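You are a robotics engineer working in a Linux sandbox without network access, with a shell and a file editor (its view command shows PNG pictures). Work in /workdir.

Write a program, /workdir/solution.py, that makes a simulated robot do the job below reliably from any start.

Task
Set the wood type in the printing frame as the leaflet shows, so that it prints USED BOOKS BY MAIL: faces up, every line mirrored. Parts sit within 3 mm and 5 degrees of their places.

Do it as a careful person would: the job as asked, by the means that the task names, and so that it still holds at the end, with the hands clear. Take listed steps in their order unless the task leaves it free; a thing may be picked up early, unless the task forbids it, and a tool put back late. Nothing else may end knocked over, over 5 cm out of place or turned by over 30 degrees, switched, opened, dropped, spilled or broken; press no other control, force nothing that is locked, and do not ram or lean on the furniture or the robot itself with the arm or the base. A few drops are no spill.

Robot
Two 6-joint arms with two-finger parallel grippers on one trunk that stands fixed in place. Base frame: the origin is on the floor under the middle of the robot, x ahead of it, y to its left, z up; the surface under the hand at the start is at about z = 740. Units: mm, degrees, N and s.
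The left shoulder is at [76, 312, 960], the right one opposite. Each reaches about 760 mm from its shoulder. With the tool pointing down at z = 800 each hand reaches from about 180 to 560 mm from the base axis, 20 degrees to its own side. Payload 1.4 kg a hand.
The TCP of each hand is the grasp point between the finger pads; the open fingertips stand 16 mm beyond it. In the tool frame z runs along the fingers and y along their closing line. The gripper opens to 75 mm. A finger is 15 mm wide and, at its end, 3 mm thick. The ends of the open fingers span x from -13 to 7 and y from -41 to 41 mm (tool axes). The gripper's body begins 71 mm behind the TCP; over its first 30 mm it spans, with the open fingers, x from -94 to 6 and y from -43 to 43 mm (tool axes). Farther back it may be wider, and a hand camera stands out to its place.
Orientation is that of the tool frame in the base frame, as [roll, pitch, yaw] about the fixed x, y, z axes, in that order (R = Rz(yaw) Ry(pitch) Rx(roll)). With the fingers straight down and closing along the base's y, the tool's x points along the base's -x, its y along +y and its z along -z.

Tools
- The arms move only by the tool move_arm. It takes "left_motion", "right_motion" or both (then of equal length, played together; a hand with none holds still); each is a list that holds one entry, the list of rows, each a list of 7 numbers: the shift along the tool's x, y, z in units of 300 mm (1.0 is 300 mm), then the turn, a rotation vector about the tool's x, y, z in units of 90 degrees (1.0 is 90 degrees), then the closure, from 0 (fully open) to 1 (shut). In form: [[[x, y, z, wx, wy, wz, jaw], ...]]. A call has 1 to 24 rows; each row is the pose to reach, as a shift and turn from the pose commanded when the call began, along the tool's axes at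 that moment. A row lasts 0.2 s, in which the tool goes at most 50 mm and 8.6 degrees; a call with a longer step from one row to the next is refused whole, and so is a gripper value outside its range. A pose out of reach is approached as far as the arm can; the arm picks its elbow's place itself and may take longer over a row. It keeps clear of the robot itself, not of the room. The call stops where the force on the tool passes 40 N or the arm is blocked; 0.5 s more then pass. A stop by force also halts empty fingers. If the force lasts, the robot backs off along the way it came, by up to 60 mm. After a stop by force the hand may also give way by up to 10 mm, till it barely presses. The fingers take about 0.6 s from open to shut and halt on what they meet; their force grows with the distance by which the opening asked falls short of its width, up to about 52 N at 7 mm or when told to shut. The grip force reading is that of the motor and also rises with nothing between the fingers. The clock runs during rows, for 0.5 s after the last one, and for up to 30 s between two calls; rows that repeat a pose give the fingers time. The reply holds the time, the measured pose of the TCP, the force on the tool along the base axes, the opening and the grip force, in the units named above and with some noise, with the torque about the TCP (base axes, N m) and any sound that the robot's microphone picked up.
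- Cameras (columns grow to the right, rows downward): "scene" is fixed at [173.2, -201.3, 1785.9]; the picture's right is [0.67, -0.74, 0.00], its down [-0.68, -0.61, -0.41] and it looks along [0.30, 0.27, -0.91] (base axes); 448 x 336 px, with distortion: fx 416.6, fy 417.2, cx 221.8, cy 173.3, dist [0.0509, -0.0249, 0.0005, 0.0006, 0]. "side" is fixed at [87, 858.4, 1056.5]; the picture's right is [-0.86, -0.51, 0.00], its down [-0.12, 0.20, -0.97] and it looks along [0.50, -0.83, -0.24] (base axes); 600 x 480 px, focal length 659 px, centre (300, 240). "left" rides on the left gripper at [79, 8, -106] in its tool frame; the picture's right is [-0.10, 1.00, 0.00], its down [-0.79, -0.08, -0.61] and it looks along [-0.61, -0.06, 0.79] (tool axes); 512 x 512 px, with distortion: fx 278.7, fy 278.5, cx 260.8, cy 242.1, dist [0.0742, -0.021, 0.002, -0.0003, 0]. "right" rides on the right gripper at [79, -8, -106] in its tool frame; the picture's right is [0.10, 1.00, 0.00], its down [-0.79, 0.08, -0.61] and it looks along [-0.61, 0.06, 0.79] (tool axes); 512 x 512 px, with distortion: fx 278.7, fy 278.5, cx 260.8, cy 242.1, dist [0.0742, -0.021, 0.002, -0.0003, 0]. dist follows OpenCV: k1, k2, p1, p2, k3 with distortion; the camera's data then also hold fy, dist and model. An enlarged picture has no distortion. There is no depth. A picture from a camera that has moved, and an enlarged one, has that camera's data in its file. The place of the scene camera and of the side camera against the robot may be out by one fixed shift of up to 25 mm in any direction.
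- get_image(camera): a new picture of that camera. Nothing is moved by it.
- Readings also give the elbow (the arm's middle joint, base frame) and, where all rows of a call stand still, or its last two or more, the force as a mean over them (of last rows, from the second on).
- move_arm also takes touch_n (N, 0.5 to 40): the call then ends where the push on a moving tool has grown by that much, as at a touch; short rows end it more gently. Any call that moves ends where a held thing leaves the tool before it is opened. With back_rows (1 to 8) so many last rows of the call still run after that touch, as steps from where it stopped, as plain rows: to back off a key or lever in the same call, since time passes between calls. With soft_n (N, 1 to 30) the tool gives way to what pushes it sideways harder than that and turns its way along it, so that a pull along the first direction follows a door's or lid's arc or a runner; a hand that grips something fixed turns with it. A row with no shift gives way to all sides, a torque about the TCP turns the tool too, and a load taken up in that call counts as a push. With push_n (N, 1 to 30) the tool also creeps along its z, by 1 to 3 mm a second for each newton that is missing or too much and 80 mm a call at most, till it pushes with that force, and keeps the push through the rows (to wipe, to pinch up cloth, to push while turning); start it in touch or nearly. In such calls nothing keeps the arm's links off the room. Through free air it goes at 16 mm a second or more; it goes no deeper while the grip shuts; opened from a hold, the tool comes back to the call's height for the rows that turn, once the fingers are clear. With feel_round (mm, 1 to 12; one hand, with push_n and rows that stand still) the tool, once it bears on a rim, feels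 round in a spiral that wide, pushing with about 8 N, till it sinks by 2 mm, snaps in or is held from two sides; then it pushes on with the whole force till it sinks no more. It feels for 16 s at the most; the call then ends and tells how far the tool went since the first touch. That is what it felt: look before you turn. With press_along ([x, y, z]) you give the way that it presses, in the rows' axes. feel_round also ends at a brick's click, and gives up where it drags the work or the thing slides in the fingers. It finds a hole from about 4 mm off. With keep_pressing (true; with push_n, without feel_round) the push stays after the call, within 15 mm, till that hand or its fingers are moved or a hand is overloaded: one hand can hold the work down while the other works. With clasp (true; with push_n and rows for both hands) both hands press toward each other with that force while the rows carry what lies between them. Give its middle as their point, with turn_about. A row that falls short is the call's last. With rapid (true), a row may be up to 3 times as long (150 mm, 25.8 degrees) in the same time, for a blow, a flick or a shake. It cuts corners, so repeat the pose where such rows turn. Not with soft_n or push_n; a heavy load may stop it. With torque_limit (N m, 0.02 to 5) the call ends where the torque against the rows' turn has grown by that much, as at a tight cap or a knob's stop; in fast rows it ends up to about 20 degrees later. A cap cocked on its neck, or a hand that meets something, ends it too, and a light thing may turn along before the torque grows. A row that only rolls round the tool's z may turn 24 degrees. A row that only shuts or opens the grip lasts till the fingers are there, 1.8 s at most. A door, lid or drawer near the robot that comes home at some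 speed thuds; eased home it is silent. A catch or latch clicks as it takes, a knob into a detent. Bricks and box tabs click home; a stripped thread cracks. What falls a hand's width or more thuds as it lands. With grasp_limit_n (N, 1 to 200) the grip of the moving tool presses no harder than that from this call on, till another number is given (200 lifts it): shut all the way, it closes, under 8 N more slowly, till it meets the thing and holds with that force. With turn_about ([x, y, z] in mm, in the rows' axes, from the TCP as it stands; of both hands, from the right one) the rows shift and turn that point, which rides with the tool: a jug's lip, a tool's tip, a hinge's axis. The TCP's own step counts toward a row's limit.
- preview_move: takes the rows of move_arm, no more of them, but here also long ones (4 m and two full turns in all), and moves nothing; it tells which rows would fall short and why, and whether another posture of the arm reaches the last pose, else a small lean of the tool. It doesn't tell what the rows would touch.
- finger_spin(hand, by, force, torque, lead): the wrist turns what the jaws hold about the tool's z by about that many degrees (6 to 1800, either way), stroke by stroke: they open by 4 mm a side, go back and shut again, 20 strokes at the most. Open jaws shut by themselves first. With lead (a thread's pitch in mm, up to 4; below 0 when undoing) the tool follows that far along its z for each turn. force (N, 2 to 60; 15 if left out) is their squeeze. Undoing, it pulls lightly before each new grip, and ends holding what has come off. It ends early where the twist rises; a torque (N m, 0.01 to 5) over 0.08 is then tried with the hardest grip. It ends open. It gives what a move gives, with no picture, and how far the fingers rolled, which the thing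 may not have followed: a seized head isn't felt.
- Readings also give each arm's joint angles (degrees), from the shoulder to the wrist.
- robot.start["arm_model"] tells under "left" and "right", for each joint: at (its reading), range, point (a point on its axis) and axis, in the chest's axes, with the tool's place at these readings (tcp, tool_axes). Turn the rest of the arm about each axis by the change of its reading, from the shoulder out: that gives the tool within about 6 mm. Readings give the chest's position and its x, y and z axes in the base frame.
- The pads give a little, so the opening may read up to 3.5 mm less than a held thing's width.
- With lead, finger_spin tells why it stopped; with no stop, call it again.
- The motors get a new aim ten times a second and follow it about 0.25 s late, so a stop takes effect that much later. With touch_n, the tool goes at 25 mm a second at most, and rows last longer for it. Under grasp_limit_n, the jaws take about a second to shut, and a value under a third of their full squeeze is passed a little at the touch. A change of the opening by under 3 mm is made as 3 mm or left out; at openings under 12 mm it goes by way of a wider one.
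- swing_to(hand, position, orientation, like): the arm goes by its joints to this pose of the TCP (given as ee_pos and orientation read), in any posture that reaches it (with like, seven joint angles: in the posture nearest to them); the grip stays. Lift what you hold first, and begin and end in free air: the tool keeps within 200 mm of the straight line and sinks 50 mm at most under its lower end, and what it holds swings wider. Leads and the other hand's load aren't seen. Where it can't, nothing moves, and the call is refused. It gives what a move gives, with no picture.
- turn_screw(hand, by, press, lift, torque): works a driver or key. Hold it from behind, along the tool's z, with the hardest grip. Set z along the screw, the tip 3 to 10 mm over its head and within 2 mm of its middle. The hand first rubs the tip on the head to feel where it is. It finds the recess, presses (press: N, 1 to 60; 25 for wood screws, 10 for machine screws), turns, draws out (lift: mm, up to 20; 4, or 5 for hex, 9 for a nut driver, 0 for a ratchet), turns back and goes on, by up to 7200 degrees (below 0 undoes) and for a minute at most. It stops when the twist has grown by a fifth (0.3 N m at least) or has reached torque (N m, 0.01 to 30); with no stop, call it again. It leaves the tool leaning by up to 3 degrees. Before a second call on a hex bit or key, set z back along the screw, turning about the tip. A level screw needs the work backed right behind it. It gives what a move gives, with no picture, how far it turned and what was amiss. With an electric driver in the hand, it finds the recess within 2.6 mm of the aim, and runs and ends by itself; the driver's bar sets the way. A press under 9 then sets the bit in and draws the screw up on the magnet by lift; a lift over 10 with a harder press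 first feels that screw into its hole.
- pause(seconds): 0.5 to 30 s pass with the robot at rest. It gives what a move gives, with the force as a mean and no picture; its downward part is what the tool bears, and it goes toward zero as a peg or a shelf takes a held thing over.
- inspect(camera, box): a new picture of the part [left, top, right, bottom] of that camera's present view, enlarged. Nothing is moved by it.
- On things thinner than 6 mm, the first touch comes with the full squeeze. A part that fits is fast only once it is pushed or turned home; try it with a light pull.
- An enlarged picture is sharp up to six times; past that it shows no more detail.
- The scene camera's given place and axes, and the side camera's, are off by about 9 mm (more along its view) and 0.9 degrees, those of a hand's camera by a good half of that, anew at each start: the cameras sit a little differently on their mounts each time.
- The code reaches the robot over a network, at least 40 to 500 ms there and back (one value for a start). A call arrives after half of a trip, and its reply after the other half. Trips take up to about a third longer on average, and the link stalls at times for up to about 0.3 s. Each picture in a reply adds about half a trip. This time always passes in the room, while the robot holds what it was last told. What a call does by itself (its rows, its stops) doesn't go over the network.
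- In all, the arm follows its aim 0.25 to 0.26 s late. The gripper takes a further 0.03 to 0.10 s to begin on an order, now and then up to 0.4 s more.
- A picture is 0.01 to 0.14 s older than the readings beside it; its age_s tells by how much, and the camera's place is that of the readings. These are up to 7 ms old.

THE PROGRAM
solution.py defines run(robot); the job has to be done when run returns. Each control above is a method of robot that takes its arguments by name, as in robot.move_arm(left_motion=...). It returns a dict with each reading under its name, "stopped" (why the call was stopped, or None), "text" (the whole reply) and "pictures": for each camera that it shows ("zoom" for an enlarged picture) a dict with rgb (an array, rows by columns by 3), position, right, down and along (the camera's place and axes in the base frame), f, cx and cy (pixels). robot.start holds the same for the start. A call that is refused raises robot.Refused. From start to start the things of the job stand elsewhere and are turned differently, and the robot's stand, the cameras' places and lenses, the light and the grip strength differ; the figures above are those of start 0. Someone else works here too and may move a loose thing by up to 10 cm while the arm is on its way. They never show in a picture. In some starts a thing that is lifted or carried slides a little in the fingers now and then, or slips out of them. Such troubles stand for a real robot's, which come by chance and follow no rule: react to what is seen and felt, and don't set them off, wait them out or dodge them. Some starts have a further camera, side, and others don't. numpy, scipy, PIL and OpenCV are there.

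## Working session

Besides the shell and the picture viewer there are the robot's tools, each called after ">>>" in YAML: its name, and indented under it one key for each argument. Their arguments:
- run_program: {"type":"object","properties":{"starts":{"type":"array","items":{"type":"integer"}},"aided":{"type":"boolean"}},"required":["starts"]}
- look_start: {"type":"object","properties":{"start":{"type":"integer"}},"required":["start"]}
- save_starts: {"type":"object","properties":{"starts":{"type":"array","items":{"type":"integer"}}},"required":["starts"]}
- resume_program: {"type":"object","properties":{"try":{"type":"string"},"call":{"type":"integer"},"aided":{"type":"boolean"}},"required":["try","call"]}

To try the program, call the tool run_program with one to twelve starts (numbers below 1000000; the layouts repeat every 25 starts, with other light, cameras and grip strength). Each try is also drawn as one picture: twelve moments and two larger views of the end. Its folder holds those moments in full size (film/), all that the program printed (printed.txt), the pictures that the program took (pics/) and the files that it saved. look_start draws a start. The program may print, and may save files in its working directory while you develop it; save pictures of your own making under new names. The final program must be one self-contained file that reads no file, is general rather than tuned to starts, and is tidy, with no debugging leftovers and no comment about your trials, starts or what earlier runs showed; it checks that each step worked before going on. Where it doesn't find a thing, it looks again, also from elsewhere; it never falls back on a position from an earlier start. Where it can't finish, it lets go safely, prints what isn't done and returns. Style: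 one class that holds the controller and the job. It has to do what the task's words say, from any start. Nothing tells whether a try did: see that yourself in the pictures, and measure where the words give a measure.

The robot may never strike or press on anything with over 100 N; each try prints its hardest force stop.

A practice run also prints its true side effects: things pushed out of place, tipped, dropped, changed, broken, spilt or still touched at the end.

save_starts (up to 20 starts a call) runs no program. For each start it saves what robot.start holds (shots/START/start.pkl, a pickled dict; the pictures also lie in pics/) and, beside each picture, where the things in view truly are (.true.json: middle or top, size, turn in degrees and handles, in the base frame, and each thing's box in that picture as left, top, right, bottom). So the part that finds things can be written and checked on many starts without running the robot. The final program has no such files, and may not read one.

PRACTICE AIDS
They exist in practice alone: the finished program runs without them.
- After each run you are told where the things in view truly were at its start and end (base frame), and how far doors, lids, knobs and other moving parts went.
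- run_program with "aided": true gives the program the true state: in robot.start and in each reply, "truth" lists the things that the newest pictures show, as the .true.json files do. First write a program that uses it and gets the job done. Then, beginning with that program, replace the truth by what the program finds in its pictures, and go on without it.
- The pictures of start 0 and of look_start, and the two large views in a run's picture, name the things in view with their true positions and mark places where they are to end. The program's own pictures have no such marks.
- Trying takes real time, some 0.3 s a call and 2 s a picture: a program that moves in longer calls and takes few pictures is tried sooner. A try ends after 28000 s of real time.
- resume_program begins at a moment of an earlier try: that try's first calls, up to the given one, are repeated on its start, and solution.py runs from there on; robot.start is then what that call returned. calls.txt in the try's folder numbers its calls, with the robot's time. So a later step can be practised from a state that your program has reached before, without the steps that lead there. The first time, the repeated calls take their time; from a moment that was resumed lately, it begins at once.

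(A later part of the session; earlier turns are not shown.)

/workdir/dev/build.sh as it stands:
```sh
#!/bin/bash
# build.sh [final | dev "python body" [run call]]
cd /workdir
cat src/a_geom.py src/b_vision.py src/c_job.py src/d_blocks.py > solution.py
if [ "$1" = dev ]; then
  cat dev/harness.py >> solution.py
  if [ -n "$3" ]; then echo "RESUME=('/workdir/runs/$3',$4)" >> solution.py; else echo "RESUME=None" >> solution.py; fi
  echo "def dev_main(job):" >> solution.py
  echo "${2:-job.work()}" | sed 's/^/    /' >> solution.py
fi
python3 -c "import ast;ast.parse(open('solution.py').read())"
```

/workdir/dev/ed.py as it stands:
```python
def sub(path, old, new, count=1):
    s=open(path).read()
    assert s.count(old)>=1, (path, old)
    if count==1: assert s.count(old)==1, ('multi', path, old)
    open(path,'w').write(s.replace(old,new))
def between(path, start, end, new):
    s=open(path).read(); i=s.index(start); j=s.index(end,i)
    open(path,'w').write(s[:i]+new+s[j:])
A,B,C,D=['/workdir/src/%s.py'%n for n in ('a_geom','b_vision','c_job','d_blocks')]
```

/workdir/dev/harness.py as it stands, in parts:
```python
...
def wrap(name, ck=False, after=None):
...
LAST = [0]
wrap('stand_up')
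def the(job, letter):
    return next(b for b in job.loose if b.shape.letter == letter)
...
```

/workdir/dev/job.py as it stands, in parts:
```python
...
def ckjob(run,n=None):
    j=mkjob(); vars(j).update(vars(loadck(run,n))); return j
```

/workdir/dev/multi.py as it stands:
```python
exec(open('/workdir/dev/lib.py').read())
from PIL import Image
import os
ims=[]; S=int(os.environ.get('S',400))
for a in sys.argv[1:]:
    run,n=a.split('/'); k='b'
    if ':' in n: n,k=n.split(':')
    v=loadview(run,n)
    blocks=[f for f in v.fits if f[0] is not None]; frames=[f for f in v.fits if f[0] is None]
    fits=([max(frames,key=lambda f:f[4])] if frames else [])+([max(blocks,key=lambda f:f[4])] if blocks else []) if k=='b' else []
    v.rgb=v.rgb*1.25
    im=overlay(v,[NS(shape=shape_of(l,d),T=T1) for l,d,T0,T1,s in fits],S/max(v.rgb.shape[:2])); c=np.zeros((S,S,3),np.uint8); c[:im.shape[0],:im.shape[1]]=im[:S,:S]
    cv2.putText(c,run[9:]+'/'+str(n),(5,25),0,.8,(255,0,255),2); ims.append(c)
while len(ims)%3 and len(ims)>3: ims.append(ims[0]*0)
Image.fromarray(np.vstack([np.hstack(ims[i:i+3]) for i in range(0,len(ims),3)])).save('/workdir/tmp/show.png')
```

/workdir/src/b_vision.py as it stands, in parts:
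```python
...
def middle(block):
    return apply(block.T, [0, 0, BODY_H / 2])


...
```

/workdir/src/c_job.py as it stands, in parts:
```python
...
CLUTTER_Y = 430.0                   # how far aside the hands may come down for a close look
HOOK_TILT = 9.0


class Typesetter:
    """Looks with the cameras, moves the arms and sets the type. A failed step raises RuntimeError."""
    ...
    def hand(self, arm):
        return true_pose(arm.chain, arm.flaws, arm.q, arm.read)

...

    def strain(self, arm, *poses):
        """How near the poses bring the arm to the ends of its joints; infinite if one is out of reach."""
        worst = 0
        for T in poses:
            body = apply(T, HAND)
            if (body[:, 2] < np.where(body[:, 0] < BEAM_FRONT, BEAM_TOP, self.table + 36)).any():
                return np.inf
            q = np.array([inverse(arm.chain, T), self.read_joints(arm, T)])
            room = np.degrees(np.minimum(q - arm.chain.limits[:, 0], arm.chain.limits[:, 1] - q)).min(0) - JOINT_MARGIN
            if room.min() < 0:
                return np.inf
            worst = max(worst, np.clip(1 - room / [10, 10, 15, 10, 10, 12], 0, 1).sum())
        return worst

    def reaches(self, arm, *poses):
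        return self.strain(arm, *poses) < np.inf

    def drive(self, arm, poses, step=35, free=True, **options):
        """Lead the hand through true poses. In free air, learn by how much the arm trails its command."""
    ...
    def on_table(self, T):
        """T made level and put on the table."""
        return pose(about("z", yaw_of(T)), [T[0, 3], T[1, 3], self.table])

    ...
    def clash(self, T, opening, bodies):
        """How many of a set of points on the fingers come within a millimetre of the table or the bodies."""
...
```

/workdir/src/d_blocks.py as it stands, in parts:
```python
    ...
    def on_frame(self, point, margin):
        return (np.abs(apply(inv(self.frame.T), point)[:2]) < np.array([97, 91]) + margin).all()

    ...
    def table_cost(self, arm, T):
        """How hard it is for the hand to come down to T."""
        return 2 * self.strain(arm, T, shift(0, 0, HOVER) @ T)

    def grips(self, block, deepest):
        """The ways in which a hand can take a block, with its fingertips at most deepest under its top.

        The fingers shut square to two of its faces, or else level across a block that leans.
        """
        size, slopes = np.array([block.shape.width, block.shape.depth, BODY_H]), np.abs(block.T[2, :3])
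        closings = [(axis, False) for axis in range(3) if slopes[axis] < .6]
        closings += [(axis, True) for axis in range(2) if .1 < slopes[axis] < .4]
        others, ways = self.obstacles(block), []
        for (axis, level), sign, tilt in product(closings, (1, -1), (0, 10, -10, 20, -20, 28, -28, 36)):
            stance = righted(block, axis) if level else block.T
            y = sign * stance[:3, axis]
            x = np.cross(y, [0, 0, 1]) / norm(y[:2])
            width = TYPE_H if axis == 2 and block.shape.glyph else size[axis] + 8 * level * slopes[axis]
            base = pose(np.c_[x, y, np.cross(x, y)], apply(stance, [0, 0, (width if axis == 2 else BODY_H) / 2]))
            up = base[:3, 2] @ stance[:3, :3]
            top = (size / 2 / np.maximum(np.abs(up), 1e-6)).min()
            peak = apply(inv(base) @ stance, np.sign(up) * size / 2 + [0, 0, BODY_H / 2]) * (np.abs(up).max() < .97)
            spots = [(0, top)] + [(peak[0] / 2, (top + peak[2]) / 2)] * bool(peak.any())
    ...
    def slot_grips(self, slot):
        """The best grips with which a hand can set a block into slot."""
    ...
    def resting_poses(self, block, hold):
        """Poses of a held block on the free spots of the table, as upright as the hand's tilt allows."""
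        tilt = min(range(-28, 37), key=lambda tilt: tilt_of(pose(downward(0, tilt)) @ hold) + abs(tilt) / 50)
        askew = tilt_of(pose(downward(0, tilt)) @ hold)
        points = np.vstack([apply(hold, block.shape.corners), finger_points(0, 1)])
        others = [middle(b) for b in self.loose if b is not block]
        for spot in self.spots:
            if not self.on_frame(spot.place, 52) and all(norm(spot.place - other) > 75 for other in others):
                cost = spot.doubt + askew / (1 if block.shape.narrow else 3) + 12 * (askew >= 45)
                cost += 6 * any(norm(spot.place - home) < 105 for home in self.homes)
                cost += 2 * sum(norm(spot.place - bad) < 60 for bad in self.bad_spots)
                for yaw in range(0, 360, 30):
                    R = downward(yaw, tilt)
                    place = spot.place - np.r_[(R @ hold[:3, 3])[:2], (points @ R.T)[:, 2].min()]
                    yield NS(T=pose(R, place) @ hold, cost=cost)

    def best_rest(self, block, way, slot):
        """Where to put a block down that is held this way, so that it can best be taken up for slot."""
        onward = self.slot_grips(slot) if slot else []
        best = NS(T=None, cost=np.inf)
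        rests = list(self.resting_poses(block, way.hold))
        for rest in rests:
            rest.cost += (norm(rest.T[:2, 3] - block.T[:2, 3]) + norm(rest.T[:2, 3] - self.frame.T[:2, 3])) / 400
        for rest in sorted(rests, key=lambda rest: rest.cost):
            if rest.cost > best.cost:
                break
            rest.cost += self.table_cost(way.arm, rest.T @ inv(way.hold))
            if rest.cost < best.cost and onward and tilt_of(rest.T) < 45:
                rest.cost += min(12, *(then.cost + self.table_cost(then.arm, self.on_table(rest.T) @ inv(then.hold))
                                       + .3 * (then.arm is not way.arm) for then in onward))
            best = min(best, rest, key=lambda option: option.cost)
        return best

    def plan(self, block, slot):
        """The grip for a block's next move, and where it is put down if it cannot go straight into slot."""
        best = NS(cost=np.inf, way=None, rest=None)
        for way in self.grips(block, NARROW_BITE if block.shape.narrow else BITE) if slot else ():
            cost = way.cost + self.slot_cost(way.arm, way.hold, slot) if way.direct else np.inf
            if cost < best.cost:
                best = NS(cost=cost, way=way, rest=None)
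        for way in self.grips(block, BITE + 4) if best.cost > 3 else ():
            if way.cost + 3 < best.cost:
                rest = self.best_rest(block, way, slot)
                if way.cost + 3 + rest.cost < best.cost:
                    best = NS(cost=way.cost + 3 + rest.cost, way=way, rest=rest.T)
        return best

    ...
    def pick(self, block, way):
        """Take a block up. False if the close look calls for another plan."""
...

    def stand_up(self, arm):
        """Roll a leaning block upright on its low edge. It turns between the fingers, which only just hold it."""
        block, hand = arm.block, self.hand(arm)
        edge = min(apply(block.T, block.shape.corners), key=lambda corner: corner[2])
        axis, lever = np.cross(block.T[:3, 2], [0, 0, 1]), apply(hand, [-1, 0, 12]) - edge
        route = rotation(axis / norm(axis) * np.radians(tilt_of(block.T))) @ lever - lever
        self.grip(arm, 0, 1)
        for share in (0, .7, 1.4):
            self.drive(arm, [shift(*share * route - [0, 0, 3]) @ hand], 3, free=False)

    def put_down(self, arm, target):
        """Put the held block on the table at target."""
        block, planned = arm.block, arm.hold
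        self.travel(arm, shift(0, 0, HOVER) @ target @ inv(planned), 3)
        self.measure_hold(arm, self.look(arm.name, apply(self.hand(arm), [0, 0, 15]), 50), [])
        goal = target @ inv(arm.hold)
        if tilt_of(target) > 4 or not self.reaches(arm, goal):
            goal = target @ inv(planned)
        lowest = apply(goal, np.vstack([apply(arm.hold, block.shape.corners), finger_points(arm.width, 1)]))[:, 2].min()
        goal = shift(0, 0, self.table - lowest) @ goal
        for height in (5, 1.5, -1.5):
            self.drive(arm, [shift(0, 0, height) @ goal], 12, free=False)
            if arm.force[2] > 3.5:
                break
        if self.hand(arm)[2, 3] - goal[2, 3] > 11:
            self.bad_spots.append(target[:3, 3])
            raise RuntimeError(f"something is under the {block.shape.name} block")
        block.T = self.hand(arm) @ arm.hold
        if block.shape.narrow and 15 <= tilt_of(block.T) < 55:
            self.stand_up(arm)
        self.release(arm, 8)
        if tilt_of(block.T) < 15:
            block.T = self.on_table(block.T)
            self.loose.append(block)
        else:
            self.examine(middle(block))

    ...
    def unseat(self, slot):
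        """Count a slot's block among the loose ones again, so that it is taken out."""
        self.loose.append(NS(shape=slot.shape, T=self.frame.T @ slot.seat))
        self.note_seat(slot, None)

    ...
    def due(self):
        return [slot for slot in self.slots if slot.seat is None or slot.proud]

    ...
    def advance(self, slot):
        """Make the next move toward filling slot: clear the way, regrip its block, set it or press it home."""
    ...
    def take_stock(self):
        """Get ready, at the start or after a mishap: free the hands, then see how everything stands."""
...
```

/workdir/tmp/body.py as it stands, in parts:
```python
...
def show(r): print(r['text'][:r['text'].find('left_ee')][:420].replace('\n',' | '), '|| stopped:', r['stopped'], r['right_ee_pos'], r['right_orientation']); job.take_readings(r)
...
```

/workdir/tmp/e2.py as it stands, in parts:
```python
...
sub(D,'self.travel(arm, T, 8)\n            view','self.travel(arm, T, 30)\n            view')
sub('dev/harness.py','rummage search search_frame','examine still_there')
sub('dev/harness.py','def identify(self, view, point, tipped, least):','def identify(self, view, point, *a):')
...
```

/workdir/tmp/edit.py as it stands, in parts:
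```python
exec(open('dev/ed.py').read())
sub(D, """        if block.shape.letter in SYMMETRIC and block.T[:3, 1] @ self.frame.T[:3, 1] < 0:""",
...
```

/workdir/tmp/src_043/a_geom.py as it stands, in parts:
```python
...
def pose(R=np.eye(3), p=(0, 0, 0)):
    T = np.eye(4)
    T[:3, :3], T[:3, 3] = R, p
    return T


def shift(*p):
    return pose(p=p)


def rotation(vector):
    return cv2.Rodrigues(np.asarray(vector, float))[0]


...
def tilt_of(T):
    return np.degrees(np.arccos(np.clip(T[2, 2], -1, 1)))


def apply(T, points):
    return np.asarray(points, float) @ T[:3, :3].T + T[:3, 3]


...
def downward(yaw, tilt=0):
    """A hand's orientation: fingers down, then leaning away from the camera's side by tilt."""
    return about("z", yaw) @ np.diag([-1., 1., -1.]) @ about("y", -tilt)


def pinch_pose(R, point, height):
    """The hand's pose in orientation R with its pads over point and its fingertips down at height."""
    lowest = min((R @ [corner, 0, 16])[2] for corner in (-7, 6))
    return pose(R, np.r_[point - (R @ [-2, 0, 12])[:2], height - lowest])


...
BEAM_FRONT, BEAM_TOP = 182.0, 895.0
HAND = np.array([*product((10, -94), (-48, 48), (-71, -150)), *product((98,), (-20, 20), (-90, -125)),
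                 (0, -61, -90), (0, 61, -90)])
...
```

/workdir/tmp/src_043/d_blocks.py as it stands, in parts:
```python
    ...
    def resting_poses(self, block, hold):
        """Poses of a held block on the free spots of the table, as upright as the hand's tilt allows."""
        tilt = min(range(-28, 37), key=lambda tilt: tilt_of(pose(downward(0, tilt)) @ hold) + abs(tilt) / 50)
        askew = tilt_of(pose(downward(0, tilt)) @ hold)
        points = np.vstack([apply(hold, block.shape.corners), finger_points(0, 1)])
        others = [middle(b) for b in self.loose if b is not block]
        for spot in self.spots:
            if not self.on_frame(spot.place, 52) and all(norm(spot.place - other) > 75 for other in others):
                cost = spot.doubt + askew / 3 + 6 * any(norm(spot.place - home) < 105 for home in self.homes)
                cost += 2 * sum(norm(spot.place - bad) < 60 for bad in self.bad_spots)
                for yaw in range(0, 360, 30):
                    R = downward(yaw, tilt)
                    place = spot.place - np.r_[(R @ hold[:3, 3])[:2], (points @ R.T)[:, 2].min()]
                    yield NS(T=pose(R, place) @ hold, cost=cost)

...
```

>>> resume_program:
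  try: "runs/044_start24"
  call: 523

```text
start 24: the program ran to its end; ended at 1242 s after 150 calls; force stops 0; side effects: type is still touched; picture: runs/050_start24/film.png
truly, at the start (base frame, mm): printing frame middle [574.0, 7.0, 749.0], turned 85.0 degrees; star block middle [635.0, 270.0, 756.0], turned -89.0 degrees; letter u block middle [555.0, 270.0, 756.0], turned -91.0 degrees; letter s block middle [475.0, 198.0, 756.0], turned -90.0 degrees; letter e block middle [555.0, 342.0, 756.0], turned -88.0 degrees; letter d block middle [475.0, -310.0, 756.0], turned -88.0 degrees; star block middle [635.0, -238.0, 756.0], turned -89.0 degrees; large letter b block middle [475.0, 342.0, 756.0], turned -87.0 degrees; large letter o block middle [555.0, -238.0, 756.0], turned -94.0 degrees; large letter o block middle [555.0, 198.0, 756.0], turned -95.0 degrees; large letter k block middle [475.0, -382.0, 756.0], turned -86.0 degrees; large letter s block middle [635.0, 342.0, 756.0], turned -89.0 degrees; letter b block middle [475.0, 270.0, 756.0], turned -87.0 degrees; letter y block middle [475.0, -238.0, 756.0], turned -92.0 degrees; blank block middle [555.0, -310.0, 754.0], turned -89.0 degrees; letter m block middle [635.0, 198.0, 756.0], turned -93.0 degrees
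truly, at the end (base frame, mm): printing frame middle [363.0, 4.0, 749.0], turned 85.0 degrees; star block middle [310.0, 74.0, 758.0], turned -95.0 degrees; letter u block middle [307.0, 44.0, 758.0], turned 85.0 degrees; letter s block middle [305.0, 18.0, 758.0], turned 85.0 degrees; letter e block middle [303.0, -4.0, 758.0], turned 85.0 degrees; letter d block middle [301.0, -28.0, 758.0], turned 85.0 degrees; star block middle [298.0, -57.0, 758.0], turned -95.0 degrees; large letter b block middle [368.0, 69.0, 758.0], turned 85.0 degrees; large letter o block middle [363.0, 0.0, 758.0], turned -95.0 degrees; large letter o block middle [365.0, 35.0, 758.0], turned -95.0 degrees; large letter k block middle [360.0, -34.0, 758.0], turned 85.0 degrees; large letter s block middle [357.0, -64.0, 758.0], turned 85.0 degrees; letter b block middle [475.0, 270.0, 756.0], turned -87.0 degrees; letter y block middle [475.0, -238.0, 756.0], turned -92.0 degrees; blank block middle [555.0, -310.0, 754.0], turned -89.0 degrees; letter m block middle [610.0, 185.0, 756.0], turned -93.0 degrees
toppled <[325.6 241.  747.9] y79.1 t93.4>
  cycle 0 <[ 277.6 -143.4  747.4] y60.6 t92.7>
  cycle 1 <[ 241.  -140.1  748.5] y0.3 t87.4>
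  cycle 2 <[ 239.2 -139.7  751.5] y8.9 t90.3>
  cycle 3 <[ 231.6 -139.7  748.6] y67.2 t93.0>
Traceback (most recent call last):
  File "solution.py", line 1965, in run
    dev_main(job)
    ~~~~~~~~^^^^^
  File "solution.py", line 2043, in dev_main
    job.advance(job.due()[0]); cycles(job, 4)
                               ~~~~~~^^^^^^^^
  File "solution.py", line 2038, in cycles
    job.advance(slot)
    ~~~~~~~~~~~^^^^^^
  File "solution.py", line 1902, in g
    out = f(self, *a, **k)
  File "solution.py", line 1763, in advance
    if self.pick(block, move.way):
       ~~~~~~~~~^^^^^^^^^^^^^^^^^
  File "solution.py", line 1902, in g
    out = f(self, *a, **k)
  File "solution.py", line 1521, in pick
    raise RuntimeError(f"the fingers missed the {block.shape.name} block")
RuntimeError: the fingers missed the I block

set 12 real 157 s; calls 673 ; mishaps 2
```

```bash
cd /workdir && grep -v "look \|identify\|CK\|  drive" runs/050_start24/log.txt | cut -c1-330 | sed -n '22,90p'
```

```text
[556 988s] drive right 20 <[324.  235.  777.9] ty65.6 t36.0> miss [2.1 0.3 2.8] [-0.2  0.1  0. ] lead [ 0.2  1.1 -1.9  0.  -0.1 -0.1] F [0.2, 0.4, 0.2] w 35.4
[556 988s] release right 8
[557 989s]  grip right (np.float64(52.0),) 52.4 0.0
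[558 990s] examine [330.9 245.8 768.1]
[559 991s]  grip left (75,) 75.0 0.1
[571 1022s]  leaning [564, 567, 569, 571] [330.9 245.8 765.9] [I] -> {shape=I T=<[325.6 241.  747.9] y-100.9 t93.4> score=0.96 gain=689.39} 8 s
[571 1022s] advance slot(I,-54,-59)
[571 1022s]  plan {shape=I T=<[325.6 241.  747.9] y79.1 t93.4> score=0.96 gain=689.39} slot(I,-54,-59)
[571 1022s]   -> {cost=39.62 way={arm=left hold=<[ 5. -0. 20.] y180.0 t114.6> width=36.00 slack=8 cost=4.62 direct=False} rest=<[ 277.  -141.   743.1] y60.0 t29.4>}
[571 1022s]  pick {shape=I T=<[325.6 241.  747.9] y79.1 t93.4> score=0.96 gain=689.39} {arm=left hold=<[ 5. -0. 20.] y180.0 t114.6> width=36.00 slack=8 cost=4.62 direct=False}
[572 1035s]   grip left (np.float64(52.0),) 52.0 0.1
[575 1046s]   sight left {shape=I T=<[325.6 241.  747.9] y79.1 t93.4> score=0.96 gain=689.39}
[576 1046s]    -> True
[579 1051s]   grip left (0, 20) 35.4 19.5
[580 1053s]   -> True
[580 1053s]  put_down left <[ 277.  -141.   743.1] y60.0 t29.4>
[582 1057s]   hold [-20.5   0.3  -5.7  -0.3  22.7  -0. ] score 0.84 16
[585 1061s]   stand_up left
[586 1063s]    grip left (0, 1) 35.9 4.5
[589 1066s]   release left 8
[590 1067s]    grip left (np.float64(52.0),) 51.7 0.0
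[591 1069s]   examine [ 274.7 -146.4  754.5]
[592 1070s]    grip right (75,) 75.0 0.1
[603 1101s]    leaning [597, 599, 601, 603] [ 274.7 -146.4  765.9] [I] -> {shape=I T=<[ 277.6 -143.4  747.4] y-119.4 t92.7> score=0.83 gain=633.02} 9 s
[603 1101s] advance slot(I,-54,-59)
[603 1101s]  plan {shape=I T=<[ 277.6 -143.4  747.4] y60.6 t92.7> score=0.83 gain=633.02} slot(I,-54,-59)
[603 1101s]   -> {cost=75.06 way={arm=right hold=<[-11.3   0.   17. ] y0.0 t97.3> width=36.00 slack=8 cost=4.33 direct=False} rest=<[ 230.  -141.   745.2] y0.0 t54.7>}
[603 1101s]  pick {shape=I T=<[ 277.6 -143.4  747.4] y60.6 t92.7> score=0.83 gain=633.02} {arm=right hold=<[-11.3   0.   17. ] y0.0 t97.3> width=36.00 slack=8 cost=4.33 direct=False}
[604 1112s]   grip right (np.float64(52.0),) 52.0 0.1
[606 1119s]   sight right {shape=I T=<[ 277.6 -143.4  747.4] y60.6 t92.7> score=0.83 gain=633.02}
[607 1119s]    -> True
[611 1125s]   grip right (0, 20) 35.4 16.6
[612 1127s]   -> True
[612 1127s]  put_down right <[ 230.  -141.   745.2] y0.0 t54.7>
[615 1133s]   hold [-18.4   0.3 -12.4   0.2   8.2   0. ] score 0.89 1
[618 1136s]   stand_up right
[619 1138s]    grip right (0, 1) 35.8 5.2
[622 1142s]   release right 8
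[623 1143s]    grip right (np.float64(52.0),) 51.7 0.1
[624 1145s]   examine [ 222.1 -140.   751.3]
[625 1146s]    grip right (75,) 74.8 0.0
[630 1157s]        SHORT ["right hand out of reach, approached as far as the arm can: row 5 (row 5: the arm would meet the robot's body; short by 19.0 mm and 4.0 degrees)"]
[633 1161s]    leaning [627, 629, 631, 633] [ 222.1 -140.   765.9] [I] -> {shape=I T=<[ 241.  -140.1  748.5] y0.3 t87.4> score=0.91 gain=610.12} 8 s
[633 1161s] advance slot(I,-54,-59)
[633 1161s]  plan {shape=I T=<[ 241.  -140.1  748.5] y0.3 t87.4> score=0.91 gain=610.12} slot(I,-54,-59)
[633 1161s]   -> {cost=107.87 way={arm=right hold=<[-13.1   0.   11.6] y0.0 t64.6> width=36.00 slack=8 cost=4.59 direct=False} rest=<[ 230.  -141.   746.4] y60.0 t87.4>}
[633 1161s]  pick {shape=I T=<[ 241.  -140.1  748.5] y0.3 t87.4> score=0.91 gain=610.12} {arm=right hold=<[-13.1   0.   11.6] y0.0 t64.6> width=36.00 slack=8 cost=4.59 direct=False}
[634 1171s]   grip right (np.float64(52.0),) 51.7 0.0
[635 1174s]   sight right {shape=I T=<[ 241.  -140.1  748.5] y0.3 t87.4> score=0.91 gain=610.12}
[636 1174s]    -> True
[638 1177s]   sight right {shape=I T=<[ 240.  -140.2  751.2] y4.5 t89.8> score=0.91 gain=610.12}
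[639 1177s]    -> True
[639 1177s]   -> False
[639 1177s] advance slot(I,-54,-59)
[639 1177s]  plan {shape=I T=<[ 239.2 -139.7  751.5] y8.9 t90.3> score=0.91 gain=610.12} slot(I,-54,-59)
[639 1177s]   -> {cost=112.52 way={arm=right hold=<[-12.9  -0.   11.1] y-0.0 t61.7> width=36.00 slack=8 cost=6.31 direct=False} rest=<[ 230.  -141.   746.5] y60.0 t90.3>}
[639 1177s]  pick {shape=I T=<[ 239.2 -139.7  751.5] y8.9 t90.3> score=0.91 gain=610.12} {arm=right hold=<[-12.9  -0.   11.1] y-0.0 t61.7> width=36.00 slack=8 cost=6.31 direct=False}
[640 1179s]   grip right (np.float64(52.0),) 51.7 0.1
[641 1181s]   sight right {shape=I T=<[ 239.2 -139.7  751.5] y8.9 t90.3> score=0.91 gain=610.12}
[642 1181s]    -> True
[646 1187s]   grip right (0, 20) 36.1 17.1
[647 1188s]   -> True
[647 1188s]  put_down right <[ 230.  -141.   746.5] y60.0 t90.3>
[649 1192s]   hold [ -8.4  -0.8 -12.5   0.  -30.   -0.1] score 0.88 16
[650 1195s]   release right 8
[651 1197s]    grip right (np.float64(52.0),) 52.1 0.1
[652 1198s]   examine [ 225.6 -150.   754.6]
[653 1199s]    grip right (75,) 75.0 0.0
[658 1211s]        SHORT ["right hand out of reach, approached as far as the arm can: row 5 (row 5: the arm would meet the robot's body; short by 12.0 mm and 2.0 degrees)"]
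```

```bash
cd /workdir && awk -F'[][ ]' '$2>=576 && $2<=591' runs/050_start24/log.txt | cut -c1-250; S=500 python3 dev/multi.py 050_start24/576 050_start24/582 050_start24/597
```

```text
[576 1046s]    look left [323.9 231.1 747.3] 60 f 738
[576 1046s]    -> True
[577 1048s]   drive left 2 <[321.7 227.9 763.3] ty-99.5 t27.9> miss [ 1.4 -0.   0.2] [-0.1  0.2 -0.1] lead [ 0.6  0.  -0.4  0.2 -0.  -0.3] F [-0.8, 0.1, -0.1] w 52.0
[578 1049s]   drive left 1 <[321.7 227.9 763.3] ty-99.5 t27.9> miss [1.4 0.1 0.1] [-0.1  0.2 -0.1] lead [-0.7 -0.  -0.5  0.3 -0.3 -0.2] F [0.0, 0.1, 0.9] w 52.0
[579 1051s]   grip left (0, 20) 35.4 19.5
[580 1053s]   drive left 1 <[323.5 228.3 809. ] ty-99.6 t28.1> miss [ 0.2 -0.  -1.1] [ 0.3 -0.3  0. ] lead [-1.  -0.   0.6 -0.   0.  -0.2] F [0.9, -0.9, -0.6] w 35.4
[580 1053s]   -> True
[580 1053s]  put_down left <[ 277.  -141.   743.1] y60.0 t29.4>
[581 1057s]   drive left 17 <[ 280.8 -134.3  793.3] ty-120.0 t36.0> miss [0.1 1.6 1. ] [-0.1 -0.  -0.1] lead [-1.1 -1.7 -0.4  0.1  0.  -0.2] F [0.7, -1.3, -0.2] w 35.4
[582 1057s]   look left [ 276.6 -140.4  782.2] 50 f 709
[582 1057s]   hold [-20.5   0.3  -5.7  -0.3  22.7  -0. ] score 0.84 16
[583 1059s]   drive left 1 <[ 280.8 -134.3  768.3] ty-120.0 t36.0> miss [ 0.9 -0.6  2.7] [ 0.1  0.  -0.1] lead [-1.1 -1.7 -0.4  0.1  0.  -0.2] F [-0.6, -0.4, 0.2] w 35.4
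[584 1060s]   drive left 1 <[ 280.8 -134.3  764.8] ty-120.0 t36.0> miss [ 0.9 -1.   2. ] [ 0.1  0.  -0.1] lead [-1.1 -1.7 -0.4  0.1  0.  -0.2] F [-0.4, -0.3, -0.1] w 35.4
[585 1061s]   drive left 1 <[ 280.8 -134.3  761.8] ty-120.0 t36.0> miss [ 0.5 -1.3  4.2] [ 0.1  0.1 -0.1] lead [-1.1 -1.7 -0.4  0.1  0.  -0.2] F [-0.1, 1.4, 4.1] w 35.4
[585 1061s]   stand_up left
[586 1063s]    grip left (0, 1) 35.9 4.5
[587 1064s]    drive left 1 <[ 281.3 -135.7  762.9] ty-120.1 t36.0> miss [-0.2 -1.6  2. ] [-0.   0.4 -0. ] lead [-1.1 -1.7 -0.4  0.1  0.  -0.2] F [-0.6, 1.9, 2.9] w 35.8
[588 1065s]    drive left 1 <[ 283.7 -131.7  759.6] ty-120.1 t36.0> miss [-0.2 -4.7  3.2] [-0.8  0.4 -0. ] lead [-1.1 -1.7 -0.4  0.1  0.  -0.2] F [-0.1, 0.0, 3.6] w 35.8
[589 1066s]    drive left 1 <[ 286.  -127.7  756.3] ty-120.1 t36.0> miss [-1.7 -7.7  5.1] [-1.6  0.7 -0.2] lead [-1.1 -1.7 -0.4  0.1  0.  -0.2] F [-1.2, -0.8, 4.0] w 35.9
[589 1066s]   release left 8
[590 1067s]    grip left (np.float64(52.0),) 51.7 0.0
[591 1069s]    drive left 1 <[ 283.  -133.1  802.7] ty-120.2 t37.4> miss [-0.7 -1.5 -1.7] [ 0.2  0.1 -0.1] lead [-0.4 -0.2  1.3 -0.2 -0.  -0. ] F [-0.1, 0.3, 0.0] w 51.7
[591 1069s]   CK examine
[591 1069s]   examine [ 274.7 -146.4  754.5]
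```

View /workdir/tmp/show.png

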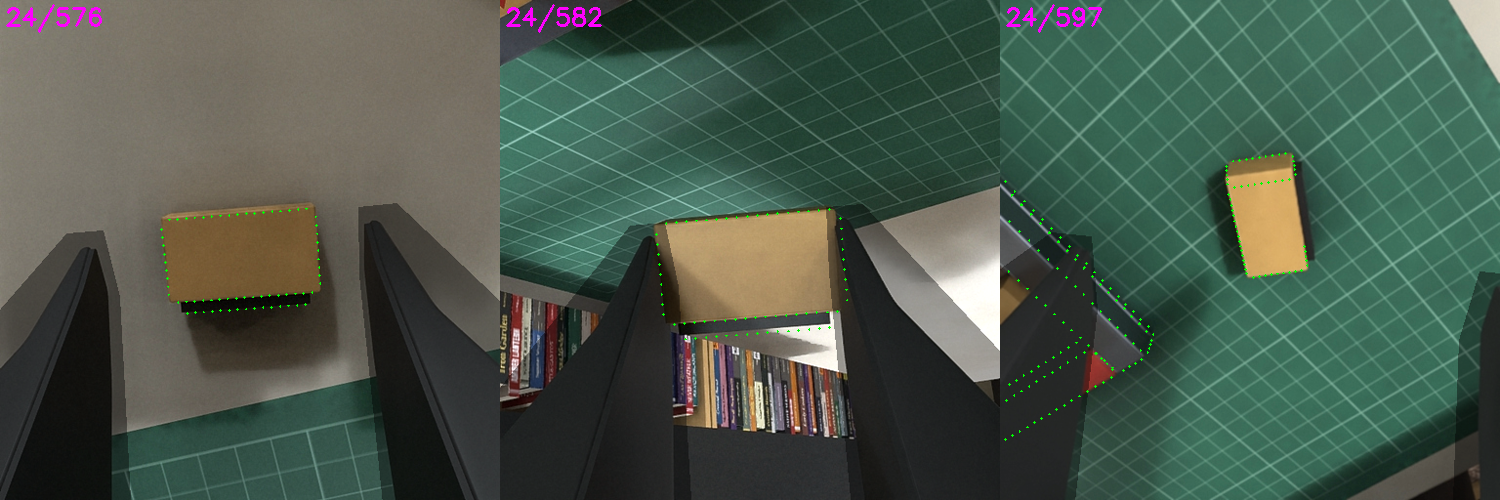

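```bash
cd /workdir && python3 - <<'EOF'
import cv2,numpy as np,glob
ims=[]
for s in (12,15,18,21,23,24):
    f=sorted(glob.glob(f'runs/04[23]_start{s}/pics/000_scene.png'))
    if not f: f=sorted(glob.glob(f'shots/{s}/pics/*scene.png'))
    ims.append(cv2.resize(cv2.imread(f[0]),(560,420)))
cv2.imwrite('tmp/show.png',np.vstack([np.hstack(ims[:3]),np.hstack(ims[3:])]))
EOF
```

```text
(no output)
```

View /workdir/tmp/show.png

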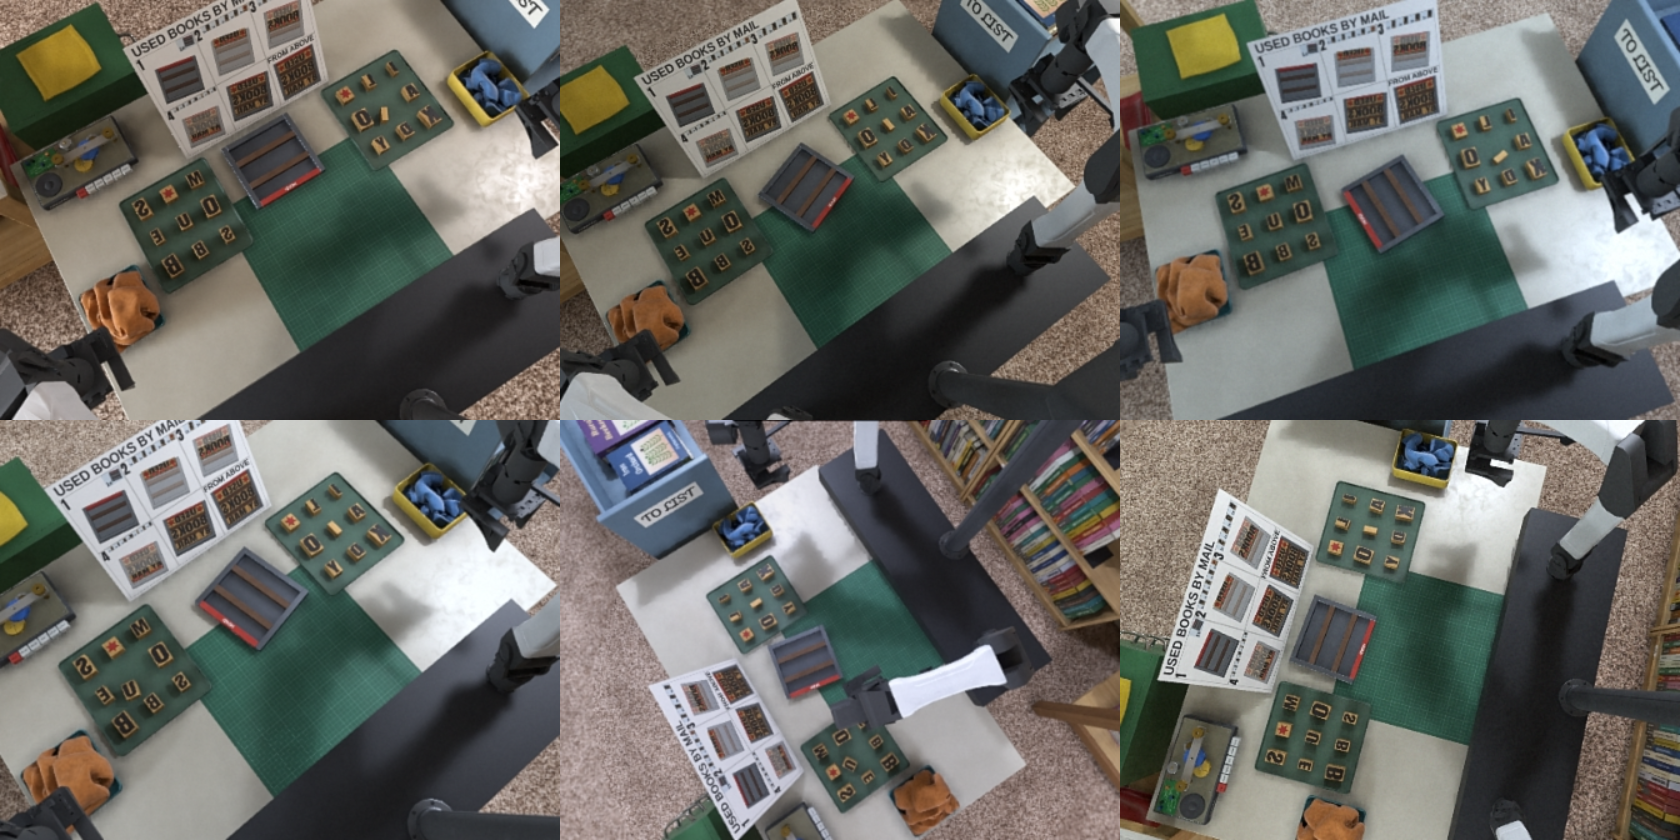

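```bash
cd /workdir && python3 - <<'EOF'
exec(open('dev/ed.py').read())
between(D,'    def stand_up(self, arm):','    def put_down(self, arm, target):','')
sub(D,'''        if block.shape.narrow and 15 <= tilt_of(block.T) < 55:
            self.stand_up(arm)
''','')
sub(C,'''HOOK_TILT = 9.0
''','''TILTS = 0, 10, -10, 20, -20, 28, -28, 36    # how the hand may lean in a grip
STEEP_TILTS = -35, 41               # a narrow block that lies on its side needs these to be stood up
HOOK_TILT = 9.0
''')
sub(C,'''            if (body[:, 2] < np.where(body[:, 0] < BEAM_FRONT, BEAM_TOP, self.table + 36)).any():
                return np.inf
''','''            if (body[:, 2] < np.where(body[:, 0] < BEAM_FRONT, BEAM_TOP, self.table + 21)).any():
                return np.inf
            if not all(self.bare_table(point) for point in body[body[:, 2] < self.table + 36]):
                return np.inf
''')
sub(C,'''    def strain(self, arm, *poses):
''','''    def bare_table(self, point):
        """Whether nothing stands on the table around point."""
        return (abs(point[1]) < CLUTTER_Y - 30 and not self.on_frame(point, 40)
                and all(norm((point - middle(block))[:2]) > 70 for block in self.loose))

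    def strain(self, arm, *poses):
''')
sub(D,'''        for (axis, level), sign, tilt in product(closings, (1, -1), (0, 10, -10, 20, -20, 28, -28, 36)):
''','''        tilts = TILTS + STEEP_TILTS if block.shape.narrow and tilt_of(block.T) > 45 else TILTS
        for (axis, level), sign, tilt in product(closings, (1, -1), tilts):
''')
sub(D,'''        tilt = min(range(-28, 37), key=lambda tilt: tilt_of(pose(downward(0, tilt)) @ hold) + abs(tilt) / 50)
''','''        tilts = STEEP_TILTS if block.shape.narrow else TILTS
        tilt = min(range(min(tilts), max(tilts) + 1),
                   key=lambda tilt: tilt_of(pose(downward(0, tilt)) @ hold) + abs(tilt) / 50)
''')
sub(D,'''                cost = spot.doubt + askew / (1 if block.shape.narrow else 3) + 12 * (askew >= 45)
                cost += 6 * any(norm(spot.place - home) < 105 for home in self.homes)
''','''                cost = spot.doubt + askew / 3 + 6 * any(norm(spot.place - home) < 105 for home in self.homes)
''')
between(D,'    def best_rest(self, block, way, slot):','    def plan(self, block, slot):','''    def righting_cost(self, T):
        """How hard it is to lean a hand far toward the face of a block that has tipped over at T, to stand it up."""
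        heading, place = np.degrees(np.arctan2(T[1, 2], T[0, 2])), np.r_[T[:2, 3], self.table + 24]
        hands = [pose(downward(heading + 180 * (tilt > 0), tilt), place) for tilt in STEEP_TILTS]
        return 12 + min(12, *(self.table_cost(arm, hand) for arm in self.arms.values() for hand in hands))

    def best_rest(self, block, way, slot):
        """Where to put a block down that is held this way, so that it can best be taken up for slot."""
        onward = self.slot_grips(slot) if slot else []
        tipping = 22 if block.shape.narrow else 42
        best = NS(T=None, cost=np.inf)
        rests = list(self.resting_poses(block, way.hold))
        for rest in rests:
            rest.cost += (norm(rest.T[:2, 3] - block.T[:2, 3]) + norm(rest.T[:2, 3] - self.frame.T[:2, 3])) / 400
            rest.cost += 12 * (tilt_of(rest.T) > tipping)
        for rest in sorted(rests, key=lambda rest: rest.cost):
            if rest.cost > best.cost:
                break
            rest.cost += self.table_cost(way.arm, rest.T @ inv(way.hold))
            if rest.cost < best.cost and tilt_of(rest.T) > tipping:
                rest.cost += self.righting_cost(rest.T)
            elif rest.cost < best.cost and onward:
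                rest.cost += min(12, *(then.cost + self.table_cost(then.arm, self.on_table(rest.T) @ inv(then.hold))
                                       + .3 * (then.arm is not way.arm) for then in onward))
            best = min(best, rest, key=lambda option: option.cost)
        return best

''')
sub(D,"return 12 + min(12, *(self.table_cost(arm, hand)","return min(12, *(self.table_cost(arm, hand)")
s=open('dev/harness.py').read().replace("wrap('stand_up')\n","");open('dev/harness.py','w').write(s)
EOF
cat dev/job.py | head -30; ls runs/050_start24/ck_*
```

```text
exec(open('/workdir/dev/lib.py').read())
exec(open('/workdir/src/c_job.py').read()+open('/workdir/src/d_blocks.py').read())
def mkjob(s=0):
    return Typesetter(NS(start=pickle.load(open(f'/workdir/shots/{s}/start.pkl','rb'))))
def ckjob(run,n=None):
    j=mkjob(); vars(j).update(vars(loadck(run,n))); return j
runs/050_start24/ck_523.pkl
runs/050_start24/ck_558.pkl
runs/050_start24/ck_571.pkl
runs/050_start24/ck_591.pkl
runs/050_start24/ck_603.pkl
runs/050_start24/ck_624.pkl
runs/050_start24/ck_633.pkl
runs/050_start24/ck_639.pkl
runs/050_start24/ck_652.pkl
runs/050_start24/ck_661.pkl
runs/050_start24/ck_673.pkl
```

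```bash
cd /workdir && cat > tmp/t1.py <<'EOF'
exec(open('/workdir/dev/job.py').read())
import time
for n in (571,603,633,661):
    j=ckjob('050_start24',n)
    b=next(b for b in j.loose if b.shape.letter=='I'); slot=j.due()[0]
    t=time.time(); m=j.plan(b,slot)
    H=b.T@inv(m.way.hold)
    print(n, middle(b).round(), round(tilt_of(b.T)), np.degrees(np.arctan2(b.T[1,2],b.T[0,2])).round(), '->', round(m.cost,1), m.way.arm.name, 'tilt',round(180-tilt_of(H)), H[2,3].round(1), 'rest', m.rest[:3,3].round(), round(tilt_of(m.rest)), np.degrees(np.arctan2(m.rest[1,2],m.rest[0,2])).round(), round(180-tilt_of(m.rest@inv(m.way.hold))), round(time.time()-t,1),'s')
EOF
python3 tmp/t1.py
```

```text
571 [324. 231. 747.] 93 -99.0 -> 30.3 right tilt 36 762.3 rest [ 371. -282.  742.] 22 -90.0 35 3.2 s
603 [ 272. -152.  747.] 93 -121.0 -> 41.2 left tilt 10 762.2 rest [512.   0. 746.] 62 -90.0 41 2.4 s
633 [ 231. -140.  749.] 87 179.0 -> 47.8 right tilt 28 764.9 rest [ 371. -282.  746.] 80 -90.0 35 0.2 s
661 [ 227. -148.  748.] 93 -119.0 -> 52.0 right tilt 35 763.5 rest [ 277. -141.  757.] 90 -30.0 0 0.3 s
```

```bash
cd /workdir && cat > tmp/t2.py <<'EOF'
exec(open('/workdir/dev/job.py').read())
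j=ckjob('050_start24',571)
b=next(b for b in j.loose if b.shape.letter=='I'); slot=j.due()[0]
print(j.table)
for w in j.grips(b,15):
    H=b.T@inv(w.hold)
    if 180-tilt_of(H)>27 and w.width>30:
        print(w.arm.name, round(w.cost,1), round(180-tilt_of(H)), H[2,3].round(1), (apply(H,HAND)[:,2].min()-j.table).round(1), round(tilt_of(w.hold),1), w.slack)
for t in (-35,-33,-28,36,39,41):
    H=pinch_pose(downward(0,t),[0,0],5); print(t,H[2,3].round(1),apply(H,HAND)[:,2].min().round(1), j.clash(shift(300,200,j.table)@H,52,[]))
EOF
python3 tmp/t2.py
```

```text
739.9144493659961
left 4.6 28 763.2 40.7 114.6 8
left 4.8 28 763.2 40.7 58.6 8
left 5.5 35 762.9 26.1 51.6 8
left 5.5 28 762.7 55.8 58.6 8
right 5.6 36 762.3 37.1 122.6 8
right 6.1 28 762.7 55.8 114.6 8
left 6.1 28 762.7 55.8 114.6 8
left 6.4 36 762.3 37.1 50.6 8
left 7.6 41 761.8 25.0 45.6 8
-35 22.1 26.4 0
-33 22.2 30.6 0
-28 22.4 41.0 0
36 21.5 36.7 0
39 21.2 29.5 0
41 21.0 24.6 0
```

```bash
cd /workdir && sed -i 's/tipping = 22 if block.shape.narrow else 42/tipping = 19 if block.shape.narrow else 42/' src/d_blocks.py && python3 - <<'EOF'
exec(open('dev/ed.py').read())
sub('dev/harness.py','''            job.advance(slot)
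            if not any''','''            try: job.advance(slot)
            except RuntimeError as e: print('  !!', e); job.take_stock()
            if not any''')
EOF
dev/build.sh dev 'job.advance(job.due()[0]); cycles(job, 6)' 044_start24 523
```

```text
(no output)
```

>>> resume_program:
  try: "runs/044_start24"
  call: 523

```text
start 24: the program ran to its end; ended at 1789 s after 356 calls; force stops 0; side effects: none; picture: runs/051_start24/film.png
truly, at the start (base frame, mm): printing frame middle [574.0, 7.0, 749.0], turned 85.0 degrees; star block middle [635.0, 270.0, 756.0], turned -89.0 degrees; letter u block middle [555.0, 270.0, 756.0], turned -91.0 degrees; letter s block middle [475.0, 198.0, 756.0], turned -90.0 degrees; letter e block middle [555.0, 342.0, 756.0], turned -88.0 degrees; letter d block middle [475.0, -310.0, 756.0], turned -88.0 degrees; star block middle [635.0, -238.0, 756.0], turned -89.0 degrees; large letter b block middle [475.0, 342.0, 756.0], turned -87.0 degrees; large letter o block middle [555.0, -238.0, 756.0], turned -94.0 degrees; large letter o block middle [555.0, 198.0, 756.0], turned -95.0 degrees; large letter k block middle [475.0, -382.0, 756.0], turned -86.0 degrees; large letter s block middle [635.0, 342.0, 756.0], turned -89.0 degrees; letter b block middle [475.0, 270.0, 756.0], turned -87.0 degrees; letter y block middle [475.0, -238.0, 756.0], turned -92.0 degrees; blank block middle [555.0, -310.0, 754.0], turned -89.0 degrees; letter m block middle [635.0, 198.0, 756.0], turned -93.0 degrees
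truly, at the end (base frame, mm): printing frame middle [363.0, 4.0, 749.0], turned 85.0 degrees; star block middle [310.0, 74.0, 758.0], turned -95.0 degrees; letter u block middle [307.0, 44.0, 758.0], turned 85.0 degrees; letter s block middle [305.0, 18.0, 758.0], turned 85.0 degrees; letter e block middle [303.0, -5.0, 758.0], turned 85.0 degrees; letter d block middle [301.0, -29.0, 758.0], turned 85.0 degrees; star block middle [299.0, -58.0, 758.0], turned -95.0 degrees; large letter b block middle [368.0, 69.0, 758.0], turned 85.0 degrees; large letter o block middle [363.0, 0.0, 758.0], turned -95.0 degrees; large letter o block middle [365.0, 35.0, 758.0], turned -95.0 degrees; large letter k block middle [360.0, -34.0, 758.0], turned 85.0 degrees; large letter s block middle [357.0, -64.0, 758.0], turned 85.0 degrees; letter b block middle [475.0, 270.0, 756.0], turned -87.0 degrees; letter y block middle [475.0, -238.0, 756.0], turned -92.0 degrees; blank block middle [555.0, -310.0, 754.0], turned -89.0 degrees; letter m block middle [610.0, 185.0, 756.0], turned -93.0 degrees
toppled <[328.4 241.  747.5] y51.9 t92.3>
  cycle 0 <[335.9 248.4 750. ] y51.5 t93.7>
  cycle 1 <[ 369.2 -282.9  738.2] y89.1 t1.4>
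toppled <[ 372.1 -255.6  746.2] y89.7 t94.4>
  cycle 0 <[ 370.7 -233.3  738.4] y88.2 t1.2>
toppled <[337.1 235.7 746.8] y29.6 t90.9>
  cycle 0 <[323.6 279.5 747.4] y92.2 t91.8>
  cycle 1 <[370.9 281.3 739.6] y89.0 t0.8>
toppled <[371.1 277.6 747. ] y75.8 t91.4>
  cycle 0 <[513.   52.2 741.2] y90.7 t0.7>
toppled <[ 388.1 -196.7  747.9] y158.4 t94.9>
  cycle 0 <[512.7   0.1 741.8] y88.0 t0.6>
toppled <[ 388.1 -201.7  747.8] y124.3 t94.8>
  cycle 0 <[514.   -0.1 741.7] y88.7 t0.6>
set 12 real 500 s; calls 879 ; mishaps 0
```

```bash
cd /workdir && grep -- "-> {cost\|hold \|STOP\|SHORT" runs/051_start24/log.txt | cut -c1-230
```

```text
[523 0s]   -> {cost=8.97 way={arm=right hold=<[ 3.9  0.  22.8] ty-90.0 t28.6> width=13.00 slack=8 cost=3.57 direct=False} rest=<[ 371. -188.  740.] y30.0 t0.4>}
[539 958s]   hold [  0.7   1.5 -22.6  28.9   0.6   0.4] score 0.81 16
[569 1020s]   -> {cost=29.92 way={arm=right hold=<[-6.5  0.  22.7] ty0.0 t56.3> width=36.00 slack=8 cost=5.56 direct=False} rest=<[ 371.  -282.   742.3] y90.0 t21.3>}
[575 1050s]   -> {cost=31.40 way={arm=right hold=<[-6.7  0.  22.5] ty-0.0 t57.7> width=36.00 slack=8 cost=6.56 direct=False} rest=<[ 371.  -282.   742.4] y90.0 t22.7>}
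[586 1070s]   hold [ -6.4   0.7  -8.2  -0.1 -12.5  -0.3] score 0.96 8
[621 1149s]   -> {cost=19.49 way={arm=right hold=<[ 4.   0.  20.9] ty180.0 t59.4> width=36.00 slack=8 cost=5.49 direct=False} rest=<[ 371. -235.  742.] y-90.0 t18.4>}
[631 1181s]   hold [ -5.4  -1.5 -13.    0.2 -12.4  -0.1] score 0.87 16
[670 1270s]   -> {cost=34.73 way={arm=left hold=<[-11.2   0.   17.4] y-0.0 t99.1> width=36.00 slack=8 cost=3.37 direct=False} rest=<[324.  282.  744.6] y-90.0 t45.9>}
[681 1301s]   hold [-15.3  -0.6 -12.3   0.2   0.2   0.3] score 0.94 2
[696 1328s]   -> {cost=29.93 way={arm=left hold=<[-6.5  0.  22.8] ty-180.0 t55.8> width=36.00 slack=8 cost=7.05 direct=False} rest=<[371.  282.  742.2] y90.0 t20.8>}
[708 1366s]   hold [  7.9   1.1 -15.    0.6  12.1  -0.9] score 0.88 1
[745 1446s]   -> {cost=30.25 way={arm=left hold=<[ 4.9  0.  20.3] y0.0 t116.6> width=36.00 slack=8 cost=4.54 direct=False} rest=<[512.   47.  742.4] y-90.0 t22.4>}
[756 1481s]   hold [ 20.   -0.5  -5.5   0.2 -25.1   0.1] score 0.87 1
[796 1576s]   -> {cost=31.77 way={arm=right hold=<[ 5.2  0.  19.8] y180.0 t113.1> width=36.00 slack=8 cost=5.04 direct=False} rest=<[512.    0.  742.8] y-90.0 t25.9>}
[807 1610s]   hold [-19.6  -0.6  -4.9   0.4  22.1  -0.2] score 0.69 16
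[850 1717s]   -> {cost=31.23 way={arm=right hold=<[ 5.1  0.  19.8] y-180.0 t113.2> width=36.00 slack=8 cost=4.53 direct=False} rest=<[512.    0.  742.7] y-90.0 t25.8>}
[861 1751s]   hold [-20.6  -0.6  -6.8   0.3  21.7   0.1] score 0.7 16
```

```bash
cd /workdir && cat >> dev/harness.py <<'EOF'
def reinsert(job, n, letter='I'):
    slot = next(s for s in job.slots if s.shape.letter == letter)
    for k in range(n):
        if slot.seat is not None:
            job.unseat(slot); b = the(job, letter); m = job.plan(b, None)
            if k % 2 and job.pick(b, m.way): job.put_down(m.way.arm, m.rest)
        for c in range(12):
            if slot.seat is not None and not slot.proud: break
            try: job.advance(job.due()[0])
            except RuntimeError as e: print('  !!', e); job.shaken = True; job.take_stock()
        print(k, 'advances', c, None if slot.seat is None else slot.seat[0, 3] - slot.x)
def fell(job, letter='I'):
    plain = Typesetter.release
    def release(self, arm, slack):
        if slack == 4.5 and arm.block.shape.letter == letter:
            Typesetter.release = plain
            B = self.hand(arm) @ arm.hold; F = self.frame.T; p = apply(B, [0, 0, 14])
            for angle in (38, 34, 30, 26):
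                T = shift(*(p + F[:3, 0] * 5 + [0, 0, 1])) @ pose(rotation(F[:3, 1] * np.radians(angle))) @ shift(*-p) @ self.hand(arm)
                if self.reaches(arm, T): break
            print('felling', angle); self.drive(arm, [shift(*F[:3, 0] * 4) @ self.hand(arm), T], 8, free=False)
        return plain(self, arm, slack)
    Typesetter.release = release
EOF
dev/build.sh dev 'reinsert(job, 8)' 044_start21 508
```

```text
(no output)
```

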